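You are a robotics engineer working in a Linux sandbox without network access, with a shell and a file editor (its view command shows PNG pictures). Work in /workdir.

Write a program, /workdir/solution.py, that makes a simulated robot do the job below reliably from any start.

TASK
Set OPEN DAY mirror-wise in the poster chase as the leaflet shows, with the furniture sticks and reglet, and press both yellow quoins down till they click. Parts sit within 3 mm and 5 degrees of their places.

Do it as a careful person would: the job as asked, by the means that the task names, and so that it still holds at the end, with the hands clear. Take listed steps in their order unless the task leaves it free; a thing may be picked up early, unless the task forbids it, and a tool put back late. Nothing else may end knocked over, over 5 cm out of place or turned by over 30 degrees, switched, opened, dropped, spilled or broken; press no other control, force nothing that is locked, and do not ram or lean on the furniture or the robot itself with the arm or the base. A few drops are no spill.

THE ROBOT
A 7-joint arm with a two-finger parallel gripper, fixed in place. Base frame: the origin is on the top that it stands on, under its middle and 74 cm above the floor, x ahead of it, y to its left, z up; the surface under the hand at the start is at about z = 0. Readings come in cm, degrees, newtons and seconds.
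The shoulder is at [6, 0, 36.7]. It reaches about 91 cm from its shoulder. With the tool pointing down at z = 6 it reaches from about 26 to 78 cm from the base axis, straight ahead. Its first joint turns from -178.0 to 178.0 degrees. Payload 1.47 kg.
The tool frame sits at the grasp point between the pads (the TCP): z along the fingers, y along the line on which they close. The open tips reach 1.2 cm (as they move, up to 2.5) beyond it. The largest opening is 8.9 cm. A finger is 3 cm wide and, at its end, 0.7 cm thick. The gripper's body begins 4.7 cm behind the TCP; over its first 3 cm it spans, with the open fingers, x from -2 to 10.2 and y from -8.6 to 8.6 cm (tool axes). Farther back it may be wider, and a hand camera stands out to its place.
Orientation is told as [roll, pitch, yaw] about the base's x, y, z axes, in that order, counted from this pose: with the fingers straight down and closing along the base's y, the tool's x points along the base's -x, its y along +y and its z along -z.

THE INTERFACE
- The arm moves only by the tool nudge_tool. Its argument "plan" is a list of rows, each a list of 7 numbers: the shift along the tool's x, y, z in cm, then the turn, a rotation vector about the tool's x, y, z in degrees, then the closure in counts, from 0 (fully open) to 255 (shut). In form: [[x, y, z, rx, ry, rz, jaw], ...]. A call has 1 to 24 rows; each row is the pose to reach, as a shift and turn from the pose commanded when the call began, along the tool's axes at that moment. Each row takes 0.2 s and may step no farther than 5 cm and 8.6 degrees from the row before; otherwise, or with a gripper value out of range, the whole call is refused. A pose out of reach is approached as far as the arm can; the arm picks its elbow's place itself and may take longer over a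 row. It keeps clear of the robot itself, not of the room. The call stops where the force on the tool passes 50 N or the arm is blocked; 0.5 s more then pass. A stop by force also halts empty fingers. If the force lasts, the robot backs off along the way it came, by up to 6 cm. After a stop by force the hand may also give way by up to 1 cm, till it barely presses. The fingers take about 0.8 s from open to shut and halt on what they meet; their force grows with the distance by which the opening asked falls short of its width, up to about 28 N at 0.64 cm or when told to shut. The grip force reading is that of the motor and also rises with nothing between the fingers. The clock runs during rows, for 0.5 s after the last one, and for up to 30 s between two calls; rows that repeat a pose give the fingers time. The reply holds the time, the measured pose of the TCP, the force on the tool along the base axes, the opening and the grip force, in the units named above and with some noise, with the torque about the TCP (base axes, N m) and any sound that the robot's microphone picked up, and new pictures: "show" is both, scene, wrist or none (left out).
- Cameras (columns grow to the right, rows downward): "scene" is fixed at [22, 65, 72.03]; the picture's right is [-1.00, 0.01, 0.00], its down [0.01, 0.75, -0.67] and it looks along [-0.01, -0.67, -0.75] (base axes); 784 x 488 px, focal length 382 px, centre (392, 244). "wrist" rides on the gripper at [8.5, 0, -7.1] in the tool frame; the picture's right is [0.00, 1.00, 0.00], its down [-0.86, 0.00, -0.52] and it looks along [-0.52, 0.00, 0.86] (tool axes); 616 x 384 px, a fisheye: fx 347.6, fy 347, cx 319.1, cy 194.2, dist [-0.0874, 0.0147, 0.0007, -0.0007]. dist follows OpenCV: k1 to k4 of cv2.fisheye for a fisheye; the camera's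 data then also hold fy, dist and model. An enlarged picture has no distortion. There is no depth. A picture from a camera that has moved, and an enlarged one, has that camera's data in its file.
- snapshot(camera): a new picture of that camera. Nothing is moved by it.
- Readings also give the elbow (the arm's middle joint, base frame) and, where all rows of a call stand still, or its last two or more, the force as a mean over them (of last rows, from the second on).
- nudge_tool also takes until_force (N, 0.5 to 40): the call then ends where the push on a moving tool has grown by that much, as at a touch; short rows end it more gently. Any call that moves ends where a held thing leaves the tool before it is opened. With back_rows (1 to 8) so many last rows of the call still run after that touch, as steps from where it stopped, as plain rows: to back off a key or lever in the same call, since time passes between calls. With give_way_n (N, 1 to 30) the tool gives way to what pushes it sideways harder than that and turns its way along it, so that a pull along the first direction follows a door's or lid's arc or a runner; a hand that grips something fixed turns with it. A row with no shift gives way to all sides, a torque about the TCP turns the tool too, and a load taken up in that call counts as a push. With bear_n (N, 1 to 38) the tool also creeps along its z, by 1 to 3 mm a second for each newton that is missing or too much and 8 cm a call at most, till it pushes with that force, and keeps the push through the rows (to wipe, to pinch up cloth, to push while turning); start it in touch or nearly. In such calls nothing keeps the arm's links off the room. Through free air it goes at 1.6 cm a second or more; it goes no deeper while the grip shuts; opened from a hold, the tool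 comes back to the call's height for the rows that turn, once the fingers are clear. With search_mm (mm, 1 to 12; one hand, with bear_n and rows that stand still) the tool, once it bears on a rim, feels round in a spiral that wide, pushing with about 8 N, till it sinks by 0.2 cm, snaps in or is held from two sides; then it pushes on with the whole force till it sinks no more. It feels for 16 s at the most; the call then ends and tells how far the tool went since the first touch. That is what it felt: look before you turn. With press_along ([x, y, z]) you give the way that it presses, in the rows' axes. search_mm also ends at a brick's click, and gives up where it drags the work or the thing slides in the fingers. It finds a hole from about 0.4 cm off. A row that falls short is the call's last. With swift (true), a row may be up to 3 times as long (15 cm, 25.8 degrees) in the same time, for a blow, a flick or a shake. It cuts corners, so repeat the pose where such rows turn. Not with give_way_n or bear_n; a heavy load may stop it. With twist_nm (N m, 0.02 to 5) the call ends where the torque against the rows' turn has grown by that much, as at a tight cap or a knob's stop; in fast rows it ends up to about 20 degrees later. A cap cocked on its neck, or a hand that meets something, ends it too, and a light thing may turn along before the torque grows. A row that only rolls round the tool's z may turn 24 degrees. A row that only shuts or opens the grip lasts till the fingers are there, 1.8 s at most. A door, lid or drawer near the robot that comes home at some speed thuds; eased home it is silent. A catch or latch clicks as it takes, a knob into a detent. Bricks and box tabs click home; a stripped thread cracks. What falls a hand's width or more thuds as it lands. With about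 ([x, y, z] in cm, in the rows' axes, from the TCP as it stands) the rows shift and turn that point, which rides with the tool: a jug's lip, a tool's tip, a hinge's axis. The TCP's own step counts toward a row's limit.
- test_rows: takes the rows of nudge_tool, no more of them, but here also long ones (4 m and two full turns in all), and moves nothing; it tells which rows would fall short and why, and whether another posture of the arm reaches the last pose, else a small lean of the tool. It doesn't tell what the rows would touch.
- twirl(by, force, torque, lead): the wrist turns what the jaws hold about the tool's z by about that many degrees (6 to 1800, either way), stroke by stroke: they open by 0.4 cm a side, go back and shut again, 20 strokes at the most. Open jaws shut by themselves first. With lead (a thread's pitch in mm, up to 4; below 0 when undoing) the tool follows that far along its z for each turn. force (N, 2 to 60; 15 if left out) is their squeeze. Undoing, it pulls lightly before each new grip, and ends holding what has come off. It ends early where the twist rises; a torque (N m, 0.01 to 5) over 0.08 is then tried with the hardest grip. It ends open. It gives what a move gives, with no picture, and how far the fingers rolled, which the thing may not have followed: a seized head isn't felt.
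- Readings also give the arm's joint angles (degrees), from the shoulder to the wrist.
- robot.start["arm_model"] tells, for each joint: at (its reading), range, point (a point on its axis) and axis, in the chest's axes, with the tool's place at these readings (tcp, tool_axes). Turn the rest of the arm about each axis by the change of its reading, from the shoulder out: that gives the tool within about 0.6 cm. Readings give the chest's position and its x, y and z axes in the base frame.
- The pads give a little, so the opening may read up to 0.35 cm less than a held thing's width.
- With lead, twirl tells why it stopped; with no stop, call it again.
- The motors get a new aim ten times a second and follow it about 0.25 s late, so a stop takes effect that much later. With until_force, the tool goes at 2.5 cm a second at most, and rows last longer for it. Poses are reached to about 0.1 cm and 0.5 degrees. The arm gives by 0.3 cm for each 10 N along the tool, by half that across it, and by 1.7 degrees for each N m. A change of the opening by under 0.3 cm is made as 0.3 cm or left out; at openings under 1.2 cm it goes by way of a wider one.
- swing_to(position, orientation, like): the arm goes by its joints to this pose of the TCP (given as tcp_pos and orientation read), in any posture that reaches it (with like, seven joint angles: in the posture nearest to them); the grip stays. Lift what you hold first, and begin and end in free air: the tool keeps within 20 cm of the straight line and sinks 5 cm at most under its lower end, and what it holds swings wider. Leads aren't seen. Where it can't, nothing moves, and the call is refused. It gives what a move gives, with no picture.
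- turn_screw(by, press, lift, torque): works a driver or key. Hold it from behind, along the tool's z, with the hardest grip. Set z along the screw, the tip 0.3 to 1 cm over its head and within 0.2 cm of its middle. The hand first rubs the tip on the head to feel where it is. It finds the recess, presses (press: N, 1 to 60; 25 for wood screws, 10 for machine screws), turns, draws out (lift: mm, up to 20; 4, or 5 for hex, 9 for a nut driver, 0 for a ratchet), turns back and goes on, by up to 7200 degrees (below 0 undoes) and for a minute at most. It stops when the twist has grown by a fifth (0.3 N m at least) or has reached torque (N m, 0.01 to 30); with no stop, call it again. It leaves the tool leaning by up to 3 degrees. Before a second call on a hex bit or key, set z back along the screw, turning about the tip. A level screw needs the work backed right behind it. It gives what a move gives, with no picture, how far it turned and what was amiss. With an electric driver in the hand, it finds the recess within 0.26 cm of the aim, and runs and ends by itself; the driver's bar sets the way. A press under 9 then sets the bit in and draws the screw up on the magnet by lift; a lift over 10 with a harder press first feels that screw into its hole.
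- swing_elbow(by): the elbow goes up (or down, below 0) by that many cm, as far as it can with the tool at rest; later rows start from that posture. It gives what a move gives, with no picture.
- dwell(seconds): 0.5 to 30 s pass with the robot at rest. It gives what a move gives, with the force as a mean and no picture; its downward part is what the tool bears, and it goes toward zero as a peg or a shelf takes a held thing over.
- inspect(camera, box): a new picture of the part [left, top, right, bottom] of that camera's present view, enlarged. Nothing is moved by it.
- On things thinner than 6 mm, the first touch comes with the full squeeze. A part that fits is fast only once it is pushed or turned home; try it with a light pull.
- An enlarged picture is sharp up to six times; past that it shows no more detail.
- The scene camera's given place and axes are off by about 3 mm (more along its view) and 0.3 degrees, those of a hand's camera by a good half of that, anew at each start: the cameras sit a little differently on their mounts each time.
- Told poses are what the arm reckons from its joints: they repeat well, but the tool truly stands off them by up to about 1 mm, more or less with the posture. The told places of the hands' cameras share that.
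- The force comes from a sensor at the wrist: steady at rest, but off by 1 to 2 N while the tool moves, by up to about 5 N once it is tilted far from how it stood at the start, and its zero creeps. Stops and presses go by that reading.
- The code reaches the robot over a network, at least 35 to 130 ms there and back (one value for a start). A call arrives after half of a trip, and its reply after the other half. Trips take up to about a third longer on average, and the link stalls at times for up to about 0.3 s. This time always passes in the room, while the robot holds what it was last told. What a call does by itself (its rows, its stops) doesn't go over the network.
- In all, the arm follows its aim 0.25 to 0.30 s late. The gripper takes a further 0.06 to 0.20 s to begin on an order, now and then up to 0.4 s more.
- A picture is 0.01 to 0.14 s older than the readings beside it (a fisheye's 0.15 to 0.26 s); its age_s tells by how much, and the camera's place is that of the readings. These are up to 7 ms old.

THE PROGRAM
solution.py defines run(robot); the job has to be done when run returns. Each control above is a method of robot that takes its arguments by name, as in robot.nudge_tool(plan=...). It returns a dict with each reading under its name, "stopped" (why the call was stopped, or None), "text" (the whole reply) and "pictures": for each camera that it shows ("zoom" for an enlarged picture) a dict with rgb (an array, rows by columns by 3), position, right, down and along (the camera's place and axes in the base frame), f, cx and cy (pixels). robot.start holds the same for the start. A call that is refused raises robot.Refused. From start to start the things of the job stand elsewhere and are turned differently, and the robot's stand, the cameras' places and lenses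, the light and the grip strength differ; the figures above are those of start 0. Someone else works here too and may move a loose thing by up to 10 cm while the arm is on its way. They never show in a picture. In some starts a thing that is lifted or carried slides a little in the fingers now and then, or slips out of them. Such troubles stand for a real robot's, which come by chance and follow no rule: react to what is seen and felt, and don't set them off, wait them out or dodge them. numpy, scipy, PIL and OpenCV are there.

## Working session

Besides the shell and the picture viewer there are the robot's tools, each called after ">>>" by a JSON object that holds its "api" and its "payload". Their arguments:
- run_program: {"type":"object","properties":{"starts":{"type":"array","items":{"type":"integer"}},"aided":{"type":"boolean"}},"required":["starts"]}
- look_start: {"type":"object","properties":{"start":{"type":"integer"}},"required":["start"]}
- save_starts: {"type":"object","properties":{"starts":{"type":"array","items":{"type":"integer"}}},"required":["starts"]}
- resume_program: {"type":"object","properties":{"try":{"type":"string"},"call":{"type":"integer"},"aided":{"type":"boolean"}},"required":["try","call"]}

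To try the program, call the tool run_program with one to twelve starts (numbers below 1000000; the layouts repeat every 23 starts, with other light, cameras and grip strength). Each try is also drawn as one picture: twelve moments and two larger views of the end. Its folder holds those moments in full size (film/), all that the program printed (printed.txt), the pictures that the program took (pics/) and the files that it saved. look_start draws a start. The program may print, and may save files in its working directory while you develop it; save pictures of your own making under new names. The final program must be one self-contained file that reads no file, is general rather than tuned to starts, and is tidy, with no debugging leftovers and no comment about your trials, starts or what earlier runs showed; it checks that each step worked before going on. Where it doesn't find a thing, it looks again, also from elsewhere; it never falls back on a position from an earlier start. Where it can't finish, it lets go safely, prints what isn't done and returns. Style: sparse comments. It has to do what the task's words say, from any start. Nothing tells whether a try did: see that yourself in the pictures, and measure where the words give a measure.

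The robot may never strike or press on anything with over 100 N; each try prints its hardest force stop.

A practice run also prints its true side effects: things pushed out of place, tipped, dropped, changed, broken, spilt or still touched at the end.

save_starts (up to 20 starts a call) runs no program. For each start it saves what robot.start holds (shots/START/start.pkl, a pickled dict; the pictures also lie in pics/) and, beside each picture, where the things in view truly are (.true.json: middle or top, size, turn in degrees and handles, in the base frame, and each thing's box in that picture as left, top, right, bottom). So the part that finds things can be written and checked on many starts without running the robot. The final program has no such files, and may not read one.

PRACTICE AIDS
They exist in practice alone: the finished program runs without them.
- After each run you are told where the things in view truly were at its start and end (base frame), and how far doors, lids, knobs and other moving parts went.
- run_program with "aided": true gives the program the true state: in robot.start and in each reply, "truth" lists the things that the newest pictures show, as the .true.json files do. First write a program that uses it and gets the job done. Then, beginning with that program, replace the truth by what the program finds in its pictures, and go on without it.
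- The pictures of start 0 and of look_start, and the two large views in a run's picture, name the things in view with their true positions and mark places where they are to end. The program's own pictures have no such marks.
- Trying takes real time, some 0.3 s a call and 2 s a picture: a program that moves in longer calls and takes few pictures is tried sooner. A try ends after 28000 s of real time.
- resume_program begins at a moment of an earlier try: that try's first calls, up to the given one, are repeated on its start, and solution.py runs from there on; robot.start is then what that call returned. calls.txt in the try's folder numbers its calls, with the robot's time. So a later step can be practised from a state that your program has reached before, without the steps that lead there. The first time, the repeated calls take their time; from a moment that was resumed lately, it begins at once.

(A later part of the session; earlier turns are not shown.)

```bash
cd /workdir && cat src/2_vision.py
```

```text
class Camera:
    """What has been learnt about the hand camera's seat and colour cast, and the table's true level."""

    def __init__(self):
        self.mount, self.level = np.eye(4), 0.0
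        self.gains = np.ones(3, np.float32)


class View:
    def __init__(self, picture, camera, hand, opening):
        self.picture, self.camera, self.hand, self.opening = picture, camera, hand, opening
        self.told = raised(shift(*picture['position']), -camera.level)
        self.told[:3, :3] = np.array([picture['right'], picture['down'], picture['along']]).T
        self.height, self.width = picture['rgb'].shape[:2]
        self.cache = {}

    @property
    def eye(self):
        return (self.told @ self.camera.mount)[:3, 3]

    def project(self, points, mount=None):
        pic = self.picture
        pose = self.told @ (self.camera.mount if mount is None else mount)
        d = (np.asarray(points, float) - pose[:3, 3]) @ pose[:3, :3]
        if pic.get('model') == 'fisheye':
            r = np.hypot(d[..., 0], d[..., 1]) + 1e-12
            angle = np.minimum(np.arctan2(r, d[..., 2]), 1.5)
            scale = angle * np.polyval([*pic['dist'][::-1], 1], angle ** 2) / r
        else:
            scale = 1 / np.maximum(d[..., 2], 0.5)
        return d[..., :2] * scale[..., None] * (pic['f'], pic.get('fy', pic['f'])) + (pic['cx'], pic['cy'])

    def channel(self, name):
        key = name, self.camera.gains.tobytes()
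        if key not in self.cache:
            self.cache[key] = self.clear_of_fingers() if name == 'clear' else colour_channel(self.rgb(), name)
        return self.cache[key]

    def rgb(self):
        key = self.camera.gains.tobytes()
        if key not in self.cache:
            self.cache[key] = cv2.GaussianBlur(self.picture['rgb'].astype(np.float32), (0, 0), 0.7) * self.camera.gains
        return self.cache[key]

    def clear_of_fingers(self):
        mask = np.zeros((self.height, self.width), np.float32)
        mask[3:-3, 3:-3] = 1
        for box in finger_boxes(self.opening, self.hand):
            pixels = self.project(box.grown(0.08).skin(2.0))
            cv2.fillConvexPoly(mask, cv2.convexHull(np.clip(pixels, -2e4, 2e4).astype(np.int32)), 0)
        if self.picture.get('model') == 'fisheye':
            y, x = np.mgrid[:self.height, :self.width]
            mask[np.hypot(x - self.picture['cx'], y - self.picture['cy']) > 0.94 * self.picture['f']] = 0
        return mask

    def sees(self, points, screens=()):
        seen = sample(self.channel('clear'), self.project(points)) > 0.99
        for box in screens:
            seen[seen] = ~box.hides(self.eye, points[seen])
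        return seen


def sample(image, pixels):
    grid = np.clip(pixels - 0.5, -9, 3e4).astype(np.float32)
    flat = grid.ndim == 2
    if grid.size == 0:
        return np.zeros(grid.shape[:-1], np.float32)
    values = cv2.remap(image, grid[None] if flat else grid, None, cv2.INTER_LINEAR)
    return values[0] if flat else values


def colour_channel(rgb, name):
    if name in ('dark', 'light'):
        return (0.5 if name == 'light' else -0.5) * np.log(rgb.mean(-1) + 60)
    i, j = {'wood': (0, 2), 'red': (0, 1), 'yellow': (1, 2)}[name]
    return (rgb[..., i] - rgb[..., j]) / (rgb[..., i] + rgb[..., j] + 40)


def colour_masks(rgb, step):
    """Tells the parts' colours apart in a raster of this step; glyphs are far less vivid than the wood beside them."""
    vivid = rgb[..., 0] - rgb[..., 2]
    side = int(1.6 / step)
    warmth, redness, yellowness = (colour_channel(rgb, name) for name in ('wood', 'red', 'yellow'))
    warm = (warmth > 0.15) & (vivid > 0.38 * cv2.dilate(vivid, np.ones((side, side))))
    red = warm & (redness > 0.19) & (redness > 1.5 * yellowness)
    yellow = warm & (yellowness > 0.3) & (yellowness > 2.2 * redness)
    return {'wood': warm & ~red & ~yellow, 'red': red, 'yellow': yellow, 'any': warm}


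def disc(radius):
    return cv2.getStructuringElement(cv2.MORPH_ELLIPSE, (2 * int(round(radius)) + 1,) * 2)


class Grid:
    """A level raster in the base frame, with rows along y."""

    def __init__(self, low, high, z, step):
        self.low, self.z, self.step = np.array(low[:2], float), z, step
        x, y = np.meshgrid(np.arange(low[0], high[0], step), np.arange(low[1], high[1], step))
        self.points = np.stack([x, y, np.full_like(x, z)], -1)
        self.shape = x.shape

    @classmethod
    def around(cls, middle, radius, z, step):
        radius = np.ceil(radius / step) * step
        return cls(np.array(middle[:2]) - radius, np.array(middle[:2]) + radius + step / 2, z, step)

    def cells(self, points):
        return (np.asarray(points)[..., :2] - self.low) / self.step

    def polygon(self, points):
        return np.round(self.cells(points) * 16).astype(np.int32)

    def fill(self, points):
        mask = np.zeros(self.shape, np.uint8)
        return cv2.fillConvexPoly(mask, cv2.convexHull(self.polygon(points)), 1, shift=4)

    def picture(self, view):
        rgb = view.rgb()
        pixels_a_cell = view.picture['f'] * self.step / norm(view.eye - self.points.mean((0, 1)))
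        if pixels_a_cell > 3:
            rgb = cv2.GaussianBlur(rgb, (0, 0), 0.25 * pixels_a_cell)
        return sample(rgb, view.project(self.points))

    def mosaic(self, views, screens=()):
        """The median colour of each cell over the views that see it, and how many do."""
        seen = np.array([view.sees(self.points, screens) for view in views])
        stack = np.sort(np.where(seen[..., None], [self.picture(view) for view in views], np.float32(999)), 0)
        count = seen.sum(0)
        middle = [np.take_along_axis(stack, np.maximum(i, 0)[None, ..., None], 0)[0]
                  for i in ((count - 1) // 2, count // 2)]
        return np.where(count[..., None] > 0, (middle[0] + middle[1]) / 2, 0).astype(np.float32), count


def outline(shape, eye):
    """The edges that show from eye, as (channel, points, directions, outward normals)."""
    points, directions, one, other = shape.edges
    sight = unit(eye - points)
    rim = ((sight * one).sum(1) > 0) != ((sight * other).sum(1) > 0)
    groups = [(shape.colour, points[rim], directions[rim], unit(one + other)[rim])]
    if shape.glyph and eye[2] > shape.size[2]:
        points, directions = shape.strokes
        into_glyph = np.cross([0, 0, 1], directions)
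        facing = ((eye - points) * into_glyph).sum(1) < 0
        points = points - np.outer(facing, [0, 0, RELIEF])
        behind = eye + (points - eye) * ((eye[2] - shape.top) / (eye[2] - points[:, 2]))[:, None]
        keep = (abs(behind - 0.15 * into_glyph)[:, :2] < shape.size[:2] / 2 - 0.05).all(1)
        name, rim_points, rim_directions, normals = groups[0]
        over = eye + (rim_points - eye) * ((eye[2] - shape.size[2] / 2) / (eye[2] - rim_points[:, 2]))[:, None]
        loop = shape.glyph[0][:, :2].astype(np.float32)
        bare = np.array([cv2.pointPolygonTest(loop, (float(x), float(y)), True) < -0.12 for x, y, _ in over])
        groups = [(name, rim_points[bare], rim_directions[bare], normals[bare]),
                  ('light', points[keep], directions[keep], into_glyph[keep])]
    return groups


def rectangle_edges(x0, x1, y0, y1, z, inset=0.0):
    corners = np.array([(x0, y0, z), (x1, y0, z), (x1, y1, z), (x0, y1, z)])
    rows = [(p, unit(b - a), np.cross(unit(b - a), [0, 0, 1]))
            for a, b in zip(corners, np.roll(corners, -1, 0))
            for p in along(a + inset * unit(b - a), b - inset * unit(b - a), 24)]
    return np.array(rows).transpose(1, 0, 2)


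CHASE_MARKS = np.concatenate([rectangle_edges(*mark, RIM + 0.02) for mark in RED_MARKS], 1)
CHASE_OUTSIDE = rectangle_edges(-OUTER[0], OUTER[0], -OUTER[1], OUTER[1], RIM - 0.05, 0.8)
CHASE_FLOOR = rectangle_edges(-INNER[0], INNER[0], -INNER[1], INNER[1], FLOOR, 0.6)


def chase_outline(eye):
    points, _, normals = CHASE_OUTSIDE
    far = ((eye - points) * normals).sum(1) < 0
    points, directions, normals = CHASE_FLOOR
    shown = ((eye - points) * normals).sum(1) < 0
    return [('red', *CHASE_MARKS), ('dark', *CHASE_OUTSIDE[:, far]),
            ('dark', points[shown], directions[shown], -normals[shown])]


def find_edges(view, edges_from, pose, reach, screens):
    """For each model edge point in sight: the nearby pixel where its channel falls off outward."""
    found = []
    for name, points, directions, normals in edges_from(apply(inv(pose), view.eye)):
        seen = view.sees(apply(pose, points), screens)
        points, directions, normals = points[seen], directions[seen], normals[seen]
        if not len(points):
            continue
        world = apply(pose, points)
        pixels = view.project(world)
        tangent = unit(view.project(apply(pose, points + 0.01 * directions)) - pixels)
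        outward = tangent[:, ::-1] * (1, -1)
        outward *= np.sign(((view.project(apply(pose, points + 0.01 * normals)) - pixels) * outward).sum(1))[:, None]
        size = norm(world - view.eye, axis=1) / view.picture['f']
        stride = max(0.5, 0.012 / size.mean())
        span = int(max(reach / size.mean(), 2.5) / stride) + 1
        steps = np.arange(-span - 4, span + 5) * stride
        lines = pixels[:, None] + outward[:, None] * steps[:, None]
        profile = np.mean([sample(view.channel(name), lines + tangent[:, None] * k * stride)
                           for k in (-6, -3, 0, 3, 6)], 0)
        fall = cv2.filter2D(profile, -1, np.float32([[1, 2, 3, 2, 0, -2, -3, -2, -1]]) / 8)
        fall *= cv2.erode(sample(view.channel('clear'), lines), np.ones((1, 9))) > 0.99
        fall, steps = fall[:, 4:-4], steps[4:-4]
        best = (fall * (1 - 0.3 * (steps / steps[-1]) ** 2))[:, 1:-1].argmax(1) + 1
        before, peak, after = (fall[np.arange(len(best)), best + k] for k in (-1, 0, 1))
        good = (peak > 0.035) & (peak >= before) & (peak >= after)
        offset = steps[best] + stride * np.clip(0.5 * (before - after) / (before - 2 * peak + after - 1e-9), -1, 1)
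        found.append((points, pixels + outward * offset[:, None], outward * size[:, None], good))
    return [np.concatenate(column) for column in zip(*found)]


def solve(misses, start, spread, noise):
    """Robust least squares, with each unknown expected within its spread of zero."""
    x = start.copy()
    for _ in range(4):
        r = misses(x)
        slope = np.stack([(misses(x + 1e-3 * spread * e) - r) / 1e-3 for e in np.eye(len(x))], 1)
        weighted = slope.T / (1 + (r / noise) ** 2) / max(noise, 0.06) ** 2
        x -= spread * np.linalg.solve(weighted @ slope + np.eye(len(x)), weighted @ r + x / spread)
    return x


LYING = (1.0, 1.0, 0.01, 0.02, 0.02, 10.0)
LOOSE = (1.0, 1.0, 0.5, 10.0, 10.0, 10.0)


def fit(views, edges_from, pose, spread=LYING, reaches=(0.4, 0.2, 0.1), screens=(), axes=np.eye(4)):
    """Moves a model onto its edges; returns the pose and the share of its edges that agree."""
    frame = axes.copy()
    frame[:3, 3] = pose[:3, 3]
    rest = inv(frame) @ pose
    x, share = np.zeros(6), 0.0
    for reach in reaches:
        matches = [(view, find_edges(view, edges_from, frame @ twist(x) @ rest, reach, screens)) for view in views]
        matches = [(view, match) for view, match in matches if match]
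        if sum(match[3].sum() for _, match in matches) < 8:
            return pose, 0.0

        def misses(six):
            moved = frame @ twist(six) @ rest
            return np.concatenate([((view.project(apply(moved, points)) - pixels) * outward).sum(1)[good]
                                   for view, (points, pixels, outward, good) in matches])

        x = solve(misses, x, np.array(spread), reach / 4)
        share = (abs(misses(x)) < 0.06).sum() / sum(len(match[3]) for _, match in matches)
    return frame @ twist(x) @ rest, share


def fit_part(views, shape, pose, **options):
    return fit(views, lambda eye: outline(shape, eye), pose, **options)


def calibrate(camera, views, chase):
    """Finds the camera's true seat and the chase's pose from views of the chase from several sides."""
    x, share = np.zeros(12), 0.0
    spread = np.array([1, 1, 0.01, 0.01, 0.01, 5, 0.1, 0.1, 0.15, 0.06, 0.06, 0.06])
    for reach in (0.7, 0.35, 0.15, 0.08):
        pose = chase @ twist(x[:6])
        matches = [(view, find_edges(view, chase_outline, pose, reach, chase_walls(pose))) for view in views]
        matches = [(view, match) for view, match in matches if match]
        if not matches:
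            break

        def misses(values):
            moved, mount = chase @ twist(values[:6]), twist(values[6:])
            return np.concatenate([((view.project(apply(moved, points), mount) - pixels) * outward).sum(1)[good]
                                   for view, (points, pixels, outward, good) in matches])

        x = solve(misses, x, spread, reach / 3)
        camera.mount = twist(x[6:])
        share = (abs(misses(x)) < 0.06).sum() / sum(len(match[3]) for _, match in matches)
    return chase @ twist(x[:6]), share


def stencil(shape, pose, eye, grid):
    """The part cast from eye onto the grid: 1 where its colour shows, -1 on its glyph, less round it."""
    def cast(points):
        ray = apply(pose, points) - eye
        return eye + ray * ((grid.z - eye[2]) / ray[:, 2:])

    body = grid.fill(cast(shape.corners))
    image = 1.6 * body.astype(np.float32) - 0.6 * cv2.dilate(body, disc(0.45 / grid.step)).astype(np.float32)
    if shape.glyph and apply(inv(pose), eye)[2] > shape.size[2]:
        for drop in (0, RELIEF):
            cv2.fillPoly(image, [grid.polygon(cast(loop - (0, 0, drop))) for loop in shape.glyph], -1, shift=4)
    return image


def expected(view, grid, parts, colour):
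    """Where these parts show this colour."""
    mask = np.zeros(grid.shape, np.uint8)
    for part in parts:
        if part.shape.colour == colour:
            mask |= stencil(part.shape, part.pose, view.eye, grid) > 0
    return cv2.dilate(mask, disc(1)) > 0


def evidence(view, grid, screens, known=()):
    """For each colour: 1 where it shows, -1 where it does not, 0 where the view is blocked or a known part has it."""
    seen = view.sees(grid.points, screens)
    return {name: np.where(seen, np.where(mask, ~expected(view, grid, known, name), -1), 0).astype(np.float32)
            for name, mask in colour_masks(grid.picture(view), grid.step).items()}


def novelty(view, part, known):
    """How well the picture agrees with the part where the known parts alone would look different, from -1 to 1."""
    grid = Grid.around(part.pose[:3, 3], part.shape.radius + 1, part.pose[2, 3], 0.1)
    model, colour = stencil(part.shape, part.pose, view.eye, grid), part.shape.colour
    telling = np.where(expected(view, grid, known, colour), model < -0.9, model > 0) & view.sees(grid.points)
    agreeing = colour_masks(grid.picture(view), grid.step)[colour] == (model > 0)
    return (2 * agreeing[telling] - 1).sum() / max(telling.sum(), 0.3 * (model > 0).sum())


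def likeness(view, shape, pose, screens=(), shown=0.6):
    """How well the colours agree with the part; less if less than that share of it shows."""
    corners = Box(pose, shape.size / 2).corners()
    grid = Grid(corners.min(0) - 1.6, corners.max(0) + 1.6, pose[2, 3], 0.09 if shape.kind == 'stick' else 0.06)
    model = stencil(shape, pose, view.eye, grid)
    seen = (model != 0) & (cv2.morphologyEx(model, cv2.MORPH_GRADIENT, disc(1)) == 0)
    seen[seen] = view.sees(grid.points[seen], screens)
    colour = colour_masks(grid.picture(view), grid.step)[shape.colour]
    return (model * (2.0 * colour - 1))[seen].sum() / max(abs(model[seen]).sum(), shown * abs(model).sum())


def judge(view, shape, pose, screens, shown=0.6, **options):
    pose, share = fit_part([view], shape, pose, screens=screens, **options)
    # A short part's outline fits well inside its long twin's, so the long one gets the benefit of the doubt.
    benefit = 0.05 * shape.name.startswith('long')
    return 0.7 * likeness(view, shape, pose, screens, shown) + 0.3 * share + benefit, shape, pose


def recognise(view, spot, radius, guesses, screens=(), ground=0.0):
    """Tries (shape, rest) guesses within radius of spot; returns (score, shape, pose), the best first."""
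    rough = match_stencils(view, spot, radius, guesses, screens, ground)
    return sorted((judge(view, shape, pose, screens) for _, shape, pose in rough[:6]), key=lambda t: -t[0])


def match_stencils(view, spot, radius, guesses, screens, ground, known=()):
    step, z = 0.15, ground + 1.2
    fields, rough = {}, []
    for shape, rest in guesses:
        span = np.ceil(shape.radius + 1.5)
        if span not in fields:
            grid = Grid.around(spot, radius + span, z, step)
            fields[span] = Grid.around(spot, span, z, step), grid, evidence(view, grid, screens, known)
        window, grid, field = fields[span]
        if (field[shape.colour] > 0).sum() * step ** 2 < 2:
            continue
        half_turn = any(np.allclose(turn('z', 180) @ rest, rest @ alike) for alike in shape.alike)
        tries = []
        for yaw in np.arange(0, 180 if half_turn else 360, 3 if shape.kind == 'stick' else 7.5):
            pose = shape.resting(turn('z', yaw) @ rest, spot[0], spot[1], ground)
            model = stencil(shape, pose, view.eye, window)
            _, score, _, cell = cv2.minMaxLoc(cv2.matchTemplate(field[shape.colour], model, cv2.TM_CCORR))
            tries.append((score / abs(model).sum(), yaw, shift(*grid.low + step * np.array(cell) - window.low) @ pose))
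        best = max(tries, key=lambda t: t[0])
        rough.append((best[0], shape, best[2]))
        if not half_turn:
            other = max((t for t in tries if abs(wrap(t[1] - best[1])) > 120), key=lambda t: t[0])
            rough.append((other[0], shape, other[2]))
    return sorted(rough, key=lambda t: -t[0])


def patches(grid, mask):
    """The middles of those patches in the mask that are about as large as a part."""
    mask = cv2.morphologyEx(mask.astype(np.uint8), cv2.MORPH_CLOSE, disc(0.6 / grid.step))
    mask = cv2.morphologyEx(mask, cv2.MORPH_OPEN, disc(0.17 / grid.step))
    _, _, stats, centres = cv2.connectedComponentsWithStats(mask)
    areas = stats[:, cv2.CC_STAT_AREA] * grid.step ** 2
    return [at_height(grid.low + centre * grid.step, grid.z)
            for centre, area in zip(centres[1:], areas[1:]) if 3 < area < 250]


def chase_guesses(views, grid, screens):
    """Likely poses of the chase: a dark frame with two red marks."""
    rgb, count = grid.mosaic(views, screens)
    grey = (count > 0) & (abs(colour_channel(rgb, 'wood')) < 0.12)
    if not grey.any():
        return []
    dark = colour_channel(rgb, 'dark')
    usual = np.median(dark[grey])
    dark = np.clip(np.where(grey, dark - usual, 0), -0.15, 0.3).astype(np.float32)
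    red = np.clip(colour_channel(rgb, 'red') - 1.5 * abs(colour_channel(rgb, 'yellow')) - 0.05, 0, 0.15)
    window = Grid.around((0, 0), 17, RIM, grid.step)
    tries = []
    for yaw in range(0, 360, 3):
        x, y, _ = np.moveaxis(apply(turn('z', -yaw), window.points), -1, 0)
        out = np.maximum(abs(x) - OUTER[0], abs(y) - OUTER[1])
        frame, beside = (out < 0) & (out > -2.2), ((out > 0.8) & (out < 2)) | ((out < -3) & (out > -4))
        marks = sum((x > a) & (x < b) & (y > c) & (y < d) for a, b, c, d in RED_MARKS)
        score = sum(cv2.matchTemplate(image, model.astype(np.float32), cv2.TM_CCORR) for image, model in
                    ((dark, frame / frame.sum() - beside / beside.sum()), (red, marks / marks.sum())))
        _, best, _, cell = cv2.minMaxLoc(score)
        tries.append((best, shift(*grid.low + grid.step * np.array(cell) - window.low) @ turn('z', yaw)))
    return [pose for _, pose in sorted(tries, key=lambda t: -t[0])[:3]]


def balance_colours(camera, views):
    """Sets the gains so that the table top is neutral; returns its brightness."""
    grid = Grid((15, -60), (80, 60), 0.0, 1.0)
    brightness = 120.0
    for tolerance in (0.13, 0.06, 0.04):
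        rgb, _ = grid.mosaic(views, ROBOT_STAND)
        light = rgb.mean(-1)
        table = (abs(colour_channel(rgb, 'wood')) < tolerance) & (light > 55) & (light < 185)
        if table.any():
            colour = np.median(rgb[table] / light[table, None], 0)
            camera.gains = (camera.gains / colour).astype(np.float32)
            brightness = np.median(light[table])
    return brightness


def paper_rays(view):
    """Sight lines through the view, and for each 1 if it meets a large white sheet, else -1."""
    y, x = np.mgrid[-0.65:0.65:0.005, -1.3:1.3:0.005]
    rays = np.stack([x, y, np.ones_like(x)], -1) @ view.told[:3, :3].T
    rgb, clear = sample(view.rgb(), view.project(view.eye + rays)), view.sees(view.eye + rays)
    light, tint = rgb.mean(-1), colour_channel(rgb, 'wood')
    table = np.median(np.r_[light[clear & (abs(tint) < 0.03) & (light > 45)], 120])
    white = clear & (light > 1.25 * table) & (abs(tint - 0.07) < 0.07)
    loops, _ = cv2.findContours(cv2.morphologyEx(white.astype(np.uint8), cv2.MORPH_CLOSE, disc(1)),
                                cv2.RETR_EXTERNAL, cv2.CHAIN_APPROX_SIMPLE)
    paper = np.full(light.shape, -1, np.float32)
    for loop in loops:
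        if cv2.contourArea(loop) > 2500:
            cv2.fillConvexPoly(paper, cv2.convexHull(loop), 1)
    rays, paper = (field[::6, ::6][clear[::6, ::6]] for field in (rays, paper))
    return np.tile(view.eye, (len(rays), 1)), unit(rays), paper


def find_leaflet(views):
    """The pose of the leaning board whose outline best covers the white in all views, or None."""
    eyes, rays, votes = (np.concatenate(column).astype(np.float32) for column in zip(*map(paper_rays, views)))

    def trials(yaw, depths):
        axes = (turn('z', yaw) @ turn('x', -LEAFLET_LEAN))[:3, :3].astype(np.float32)
        (ex, ey, ez), (rx, ry, rz) = (eyes @ axes).T, (rays @ axes).T
        ahead = ry > 0.1
        ex, ey, ez, rx, ry, rz, weights = (column[ahead] for column in (ex, ey, ez, rx, ry, rz, votes))
        for depth in depths:
            _, plane, foot = apply(turn('x', LEAFLET_LEAN), [0, depth, 0])
            way = (plane - ey) / ry
            across, up = ex + way * rx, ez + way * rz - foot
            hit = (way > 0) & (up > 0) & (up < LEAFLET_HEIGHT) & (abs(across) < 120)
            strips = np.bincount((2 * across[hit] + 240).astype(int), weights[hit], 480)
            sums = np.convolve(strips, np.ones(int(2 * LEAFLET_WIDTH)), 'same')
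            yield sums.max(), yaw, depth, sums.argmax() / 2 - 120

    best = max(t for yaw in range(0, 360, 8) for t in trials(yaw, range(-60, 91, 4)))
    for step in (1.0, 0.3):
        steps = step * np.arange(-5, 6)
        best = max(t for yaw in best[1] + 1.5 * steps for t in trials(yaw, best[2] + steps))
    score, yaw, depth, across = best
    return turn('z', yaw) @ shift(across, depth) if score > 150 else None


class TableMap:
    """Where the table is, where it is bare, and where something part-coloured lies on it."""

    def __init__(self, views, brightness, screens):
        self.grid = grid = Grid((-30, -100), (110, 100), 1.0, 0.4)
        rgb, count = grid.mosaic(views, screens)
        light = rgb.mean(-1) / brightness
        grey = (abs(colour_channel(rgb, 'wood')) < 0.045) & (light > 0.5) & (light < 1.45)
        grey = cv2.morphologyEx(grey.astype(np.uint8), cv2.MORPH_OPEN, disc(2))
        _, labels, stats, _ = cv2.connectedComponentsWithStats(cv2.dilate(grey, disc(4)))
        if len(stats) < 2:
            raise Trouble('the table is not in sight')
        self.bare = (labels == 1 + stats[1:, cv2.CC_STAT_AREA].argmax()) & (grey > 0)
        frames = [turn('z', yaw) for yaw in np.arange(0, 90, 0.5)]
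        points = grid.points[self.bare][::3]
        bounds = [np.percentile(apply(frame, points)[:, :2], (0.7, 99.3), axis=0) for frame in frames]
        best = np.argmin([np.prod(high - low) for low, high in bounds])
        self.top = Box.between(*at_height(bounds[best], 0), inv(frames[best]))
        inland = self.margin(grid.points) > 1.0
        self.warm = (colour_channel(rgb, 'wood') > 0.14) & inland & (light > 0.4)
        self.covered = ~self.bare & inland & (count > 0)

    def margin(self, points):
        """How far points lie from the table's edge."""
        return (self.top.half - abs(self.top.local(points)))[..., :2].min(-1)

    def hides(self, eye, points):
        """Whether the points are seen against the floor, whose colour is that of the parts."""
        return self.margin(eye + (points - eye) * (eye[2] / np.maximum(eye[2] - points[..., 2:], 0.1))) < 0.5

    def backdrop(self, leaflet):
        """A wall and a roof that keep the arm off the furniture beyond the table's edge behind the leaflet."""
        frames = [self.top.pose @ turn('z', yaw) for yaw in range(0, 360, 90)]
        frame = max(frames, key=lambda frame: frame[:, 1] @ leaflet[:, 1])
        x, y, _ = apply(inv(frame), self.top.corners()).max(0) + (20, 1, 0)
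        return [Box.between((-x, y, 0), (x, y, 36), frame), Box.between((-x, y, 36), (x, y + 36, 36), frame)]

    def near(self, boxes, margin):
        mask = np.zeros(self.grid.shape, np.uint8)
        for box in boxes:
            mask |= self.grid.fill(box.corners())
        return cv2.dilate(mask, disc(margin / self.grid.step)) > 0

    def strangers(self, known):
        """Tall boxes round whatever else stands on the table, such as ink tins."""
        rest = cv2.morphologyEx((self.covered & ~self.near(known, 3.0)).astype(np.uint8), cv2.MORPH_OPEN, disc(6))
        count, labels = cv2.connectedComponents(rest)
        boxes = []
        for blob in (labels == label for label in range(1, count)):
            if self.warm[blob].mean() < 0.45 and blob.sum() * self.grid.step ** 2 > 45:
                centre, size, angle = cv2.minAreaRect(self.grid.points[blob][:, :2].astype(np.float32))
                boxes.append(Box(shift(*centre, 5) @ turn('z', angle), np.r_[size, 10] / 2))
        return boxes
```

```bash
cd /workdir && cat src/3_arm.py
```

```text
HAND_BODY = [Box.between(*span) for span in (
    ((-3.8, -5, -18), (3.8, 5, -7.7)), ((-5.3, -3, -12.3), (-3, 3, -7.8)),
    ((6.8, -3, -10.3), (10.3, 3, -6.4)), ((3, -3, -17), (9, 3, -8.5)))]
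HAND_LENGTH, WRIST_OFFSET, STRETCH = 24.7, 7.6, 64.3


class Linkage:
    """The arm's geometry, for judging reach and the room that its links need."""

    def __init__(self, start, hand):
        model = start['arm_model']
        self.at, self.limits, self.hand = np.array(model['at']), np.array(model['range']), hand
        self.points, self.axes = np.array(model['point']) + start['chest position'], unit(np.array(model['axis']))
        self.shoulder = self.points[1]

    def forward(self, joints):
        pose, points, axes = np.eye(4), [], []
        for point, axis, angle in zip(self.points, self.axes, np.radians(joints - self.at)):
            points.append(pose[:3, :3] @ point + pose[:3, 3])
            axes.append(pose[:3, :3] @ axis)
            link = np.eye(4)
            link[:3, :3] = cv2.Rodrigues(axis * angle)[0]
            link[:3, 3] = point - link[:3, :3] @ point
            pose = pose @ link
        return pose @ self.hand, np.array(points), np.array(axes)

    def azimuth(self, point):
        return bearing(point[:2] - self.shoulder[:2])

    def stretch(self, hand):
        heel = apply(hand, [0, 0, -HAND_LENGTH]) - self.shoulder
        return np.hypot(heel @ hand[:3, 2], norm(heel @ hand[:3, :2]) - WRIST_OFFSET)

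    def inverse(self, hand):
        """Joint angles with the elbow up, or None."""
        if self.stretch(hand) > STRETCH:
            return None
        side = self.azimuth(apply(hand, [0, 0, -HAND_LENGTH]))
        joints = np.array([side, 20, 0, 130, 0, 45, wrap(side - heading_of(hand))])
        scale = np.array([1, 1, 1, 0.4, 0.4, 0.4])
        for count in range(30):
            pose, points, axes = self.forward(joints)
            spin = np.degrees(cv2.Rodrigues(hand[:3, :3] @ pose[:3, :3].T)[0].ravel())
            miss = np.r_[hand[:3, 3] - pose[:3, 3], spin] * scale
            if norm(miss) < 0.1 and count > 1:
                inside = (joints > self.limits[:, 0] + 3) & (joints < self.limits[:, 1] - 3)
                return joints if inside.all() and abs(joints[6]) < 160 else None
            jacobian = (np.c_[np.radians(np.cross(axes, pose[:3, 3] - points)), axes] * scale).T
            relax = -joints * (0, 0, 0.3, 0, 0.03, 0, 0) * (count < 12)
            damped = jacobian @ jacobian.T + 1e-4 * np.eye(6)
            step = relax + jacobian.T @ np.linalg.solve(damped, miss - jacobian @ relax)
            joints = np.clip(joints + step / max(1, abs(step).max() / 25), *self.limits.T)
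        return None

    def spheres(self, joints):
        hand, points, _ = self.forward(joints)
        centres = np.r_[apply(hand, [(0, 0, -20), (0, 0, -HAND_LENGTH)]), np.linspace(points[5], points[3], 7)]
        return centres, np.r_[5.5, 6.0, np.full(7, 7.5)]


def sweep(first, last):
    return np.linspace(first, last, 3 + int((abs(last - first) / (2.5, 2.5, 3, 3, 5, 5, 8)).max()))[1:-1]


def heading_of(hand):
    return wrap(bearing(hand[:, 1]) + 90)


def strain(joints):
    """How awkward a posture is: a swung or folded elbow, a twisted or bent-back wrist."""
    return (((joints[[2, 4, 6]] / (45, 90, 120)) ** 2).sum()
            + max(0, -28 - joints[1]) / 6 + max(0, joints[3] - 168) / 8 + max(0, -30 - joints[5]) / 20)


def clearance(points, hand, opening, held=None, spheres=None, margin=0.6):
    """The room left between the hand, with what it holds and the arm, and the points or the table."""
    spread = 6 + 0.3 * opening
    fingers = finger_boxes(opening)
    boxes = fingers + HAND_BODY + [Box.between((-2.1, -spread, -9.5), (2.1, spread, -4.7))]
    margins = np.array([margin / 6 if i < len(fingers) else margin for i in range(len(boxes))])
    middles = np.array([box.pose[:3, 3] for box in boxes])
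    halves = np.array([box.half for box in boxes]) + margins[:, None]
    local = apply(inv(hand), points)
    local = local[(abs(local[:, 0]) < 16) & (abs(local[:, 1]) < 12) & (abs(local[:, 2] + 6) < 15)]
    gaps = [(abs(local.T.copy() - middles[..., None]) - halves[..., None]).max(1).min(initial=3.0),
            (apply(hand, middles)[:, 2] - halves @ abs(hand[2, :3])).min()]
    if held is not None:
        gaps += [held.distance(local).min(initial=3.0), apply(hand, held.corners())[:, 2].min()]
    if spheres is not None:
        centres, radii = spheres[0], spheres[1] + margin - 0.6
        near = points[points[:, 2] > (centres[:, 2] - radii).min() - 3]
        gaps += [(norm(near[:, None] - centres, axis=-1) - radii).min(initial=3.0), (centres[:, 2] - radii).min()]
    return min(gaps)


def steps_between(start, goal, step, angle=8.0):
    change = untwist(inv(start) @ goal)
    count = max(1, int(np.ceil(max(norm(change[:3]) / step, norm(change[3:]) / angle))))
    return [start @ twist(change * k / count) for k in range(1, count + 1)]


class Router:
    """Finds clear ways for the arm, as poses between which it goes by its joints."""

    def __init__(self, arm, points, held):
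        self.arm, self.links, self.points, self.held = arm, arm.links, points, held

    def room(self, joints):
        hand = self.links.forward(joints)[0]
        room = clearance(self.points, hand, self.arm.opening, self.held, self.links.spheres(joints))
        return min(room, ROBOT_COLUMN.distance(apply(hand, self.held.corners())).min()) if self.held else room

    def passable(self, first, last):
        """Whether the arm keeps about as clear between two postures as it is in them."""
        least = min(self.room(first), self.room(last), 1.3) - 0.3
        return abs(last - first)[:6].max() < 70 and all(self.room(joints) > least for joints in sweep(first, last))

    def waypoints(self, start, goal):
        """Poses along the direct way, and higher, nearer to the robot or farther from it."""
        direct = [self.links.forward(joints)[0] for joints in np.linspace(self.arm.joints, self.links.inverse(goal), 5)]
        for pose, height in zip([start, *direct[1:-1], goal], np.linspace(start[2, 3], goal[2, 3], 5)):
            outward = pose[:2, 3] - self.links.shoulder[:2]
            for out in (0, -10, 10, 36 - norm(outward), 48 - norm(outward)):
                for z in (height + 1.5, height + 5, height + 11, max(height + 16, 38)):
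                    yield shift(*out * unit(outward), z - pose[2, 3]) @ pose

    def route(self, goal, refused=()):
        if self.links.inverse(goal) is None:
            raise Trouble('a place is out of reach')
        poses = [self.arm.aim, goal] + [pose for pose in self.waypoints(self.arm.aim, goal)
                                        if all(norm(pose - other) > 4 for other in refused)]
        weighted = np.array(poses) * (6, 6, 6, 1) * [[1], [1], [1.8], [0]]
        lengths = norm(weighted[:, None] - weighted, axis=(2, 3))

        @functools.cache
        def posture(i):
            joints = self.links.inverse(poses[i]) if i else self.arm.joints
            return joints if i < 2 or joints is not None and self.room(joints) > 1 and joints[1] > -40 else None

        queue, reached = [(0.0, 0.0, (0,))], set()
        while queue:
            _, spent, way = heapq.heappop(queue)
            here = way[-1]
            if here in reached or posture(here) is None or here and not self.passable(posture(way[-2]), posture(here)):
                continue
            if here == 1:
                return [poses[i] for i in way[1:]]
            reached.add(here)
            for there, cost in enumerate(spent + lengths[here] + 5):
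                heapq.heappush(queue, (cost + lengths[there, 1] + 5 * (there != 1), cost, way + (there,)))
        raise Trouble('no clear way for the arm')


class Arm:
    """Moves the hand through poses in the base frame and takes pictures with its camera."""

    def __init__(self, robot):
        self.robot, self.camera, self.clicked = robot, Camera(), False
        self.read(robot.start)
        self.aim, self.jaw = self.pose, jaw_counts(self.opening)
        self.links = Linkage(robot.start, self.pose)
        self.lens = View(robot.start['pictures']['wrist'], self.camera, self.pose, self.opening)

    def read(self, reply):
        self.reply, self.opening, self.joints = reply, reply['gripper_width'], np.array(reply['joint angles'])
        self.clicked |= any(sound in str(reply.get('heard')) for sound in ('click', 'snap'))
        roll, pitch, yaw = reply['orientation']
        attitude = turn('z', yaw) @ turn('y', pitch) @ turn('x', roll) @ turn('y', 180)
        self.pose = raised(shift(*reply['tcp_pos']) @ attitude, -self.camera.level)

    def set_level(self, height):
        """Counts heights from this one from now on."""
        self.camera.level += height
        self.pose, self.aim = raised(self.pose, -height), raised(self.aim, -height)

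    def send(self, poses, **options):
        """Runs one call. Rows count from the commanded pose, so that is tracked apart from the measured one."""
        before = self.aim
        rows = [[*map(float, untwist(inv(before) @ pose)), self.jaw] for pose in poses]
        self.read(self.robot.nudge_tool(plan=rows, **options))
        self.aim = poses[-1]
        if self.reply['stopped']:
            way = [pose for a, b in zip([before] + poses, poses) for pose in steps_between(a, b, 0.02, 0.2)]
            self.aim = min([before] + way, key=lambda pose: norm((pose - self.pose) * (5, 5, 5, 1)))
        miss = untwist(inv(self.aim) @ self.pose)
        astray = norm(miss[:3]) > 0.45 or norm(miss[3:]) > 1.6
        if self.reply['stopped'] or norm(self.reply['wrist_force']) < 7:
            self.aim = self.pose if astray else self.aim @ twist(miss * (0.1 if options else 0.3))
        return self.reply['stopped'] or ('the hand fell short' if astray and not options else None)

    def move(self, *goals, step=4.0):
        poses = [pose for a, b in zip((self.aim,) + goals, goals) for pose in steps_between(a, b, step)]
        poses += poses[-1:]
        for chunk in np.array_split(poses, int(np.ceil(len(poses) / 21))):
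            reason = self.send(list(chunk))
            if reason:
                raise Trouble(reason)

    def feel(self, goal, force=5.0, step=0.3):
        """Moves slowly toward goal till something pushes back; returns the way that was left."""
        poses = steps_between(self.aim, goal, step, 1.0)
        for chunk in np.array_split(poses, int(np.ceil(len(poses) / 24))):
            reason = self.send(list(chunk), until_force=force)
            if reason and 'force' not in reason:
                raise Trouble(reason)
            if reason:
                return norm(goal[:3, 3] - self.aim[:3, 3]) + 1e-3
        return 0.0

    def grip(self, opening):
        if self.jaw != jaw_counts(opening):
            self.jaw = jaw_counts(opening)
            self.send([self.aim])

    def swing(self, goal):
        """Goes by the joints, always to the same posture: the arm's own error changes with it."""
        angles = Rotation.from_matrix((goal @ turn('y', 180))[:3, :3]).as_euler('xyz', degrees=True)
        try:
            self.read(self.robot.swing_to(position=raised(goal, self.camera.level)[:3, 3].tolist(),
                                          orientation=angles.tolist(), like=self.links.inverse(goal).tolist()))
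        except self.robot.Refused:
            return False
        self.aim = self.pose if self.reply['stopped'] else goal
        if self.reply['stopped']:
            raise Trouble(self.reply['stopped'])
        return True

    def follow(self, goal, posture):
        """Takes the way of a swing in rows, which leaves the elbow to the arm."""
        self.move(*[self.links.forward(joints)[0] for joints in sweep(self.joints, posture)], goal)

    def settle(self):
        self.read(self.robot.dwell(seconds=1.0))
        if norm(self.pose - self.aim) > 0.15:
            self.aim = self.pose

    def snapshot(self):
        return View(self.robot.snapshot(camera='wrist')['pictures']['wrist'], self.camera, self.pose, self.opening)

    def zoom(self, points):
        """An enlarged picture that just holds the points, as far as they are in view."""
        pixels = self.lens.project(apply(self.lens.hand @ inv(self.pose), points))
        size = np.array([self.lens.width, self.lens.height])
        low, high = np.clip(pixels.min(0), 0, size - 90), np.clip(pixels.max(0), 90, size)
        half = np.maximum((high - low) / 2 + 4, 45)
        box = np.r_[np.maximum((low + high) / 2 - half, 0), np.minimum((low + high) / 2 + half, size)]
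        reply = self.robot.inspect(camera='wrist', box=[int(edge) for edge in box])
        return View(reply['pictures']['zoom'], self.camera, self.pose, self.opening)
```

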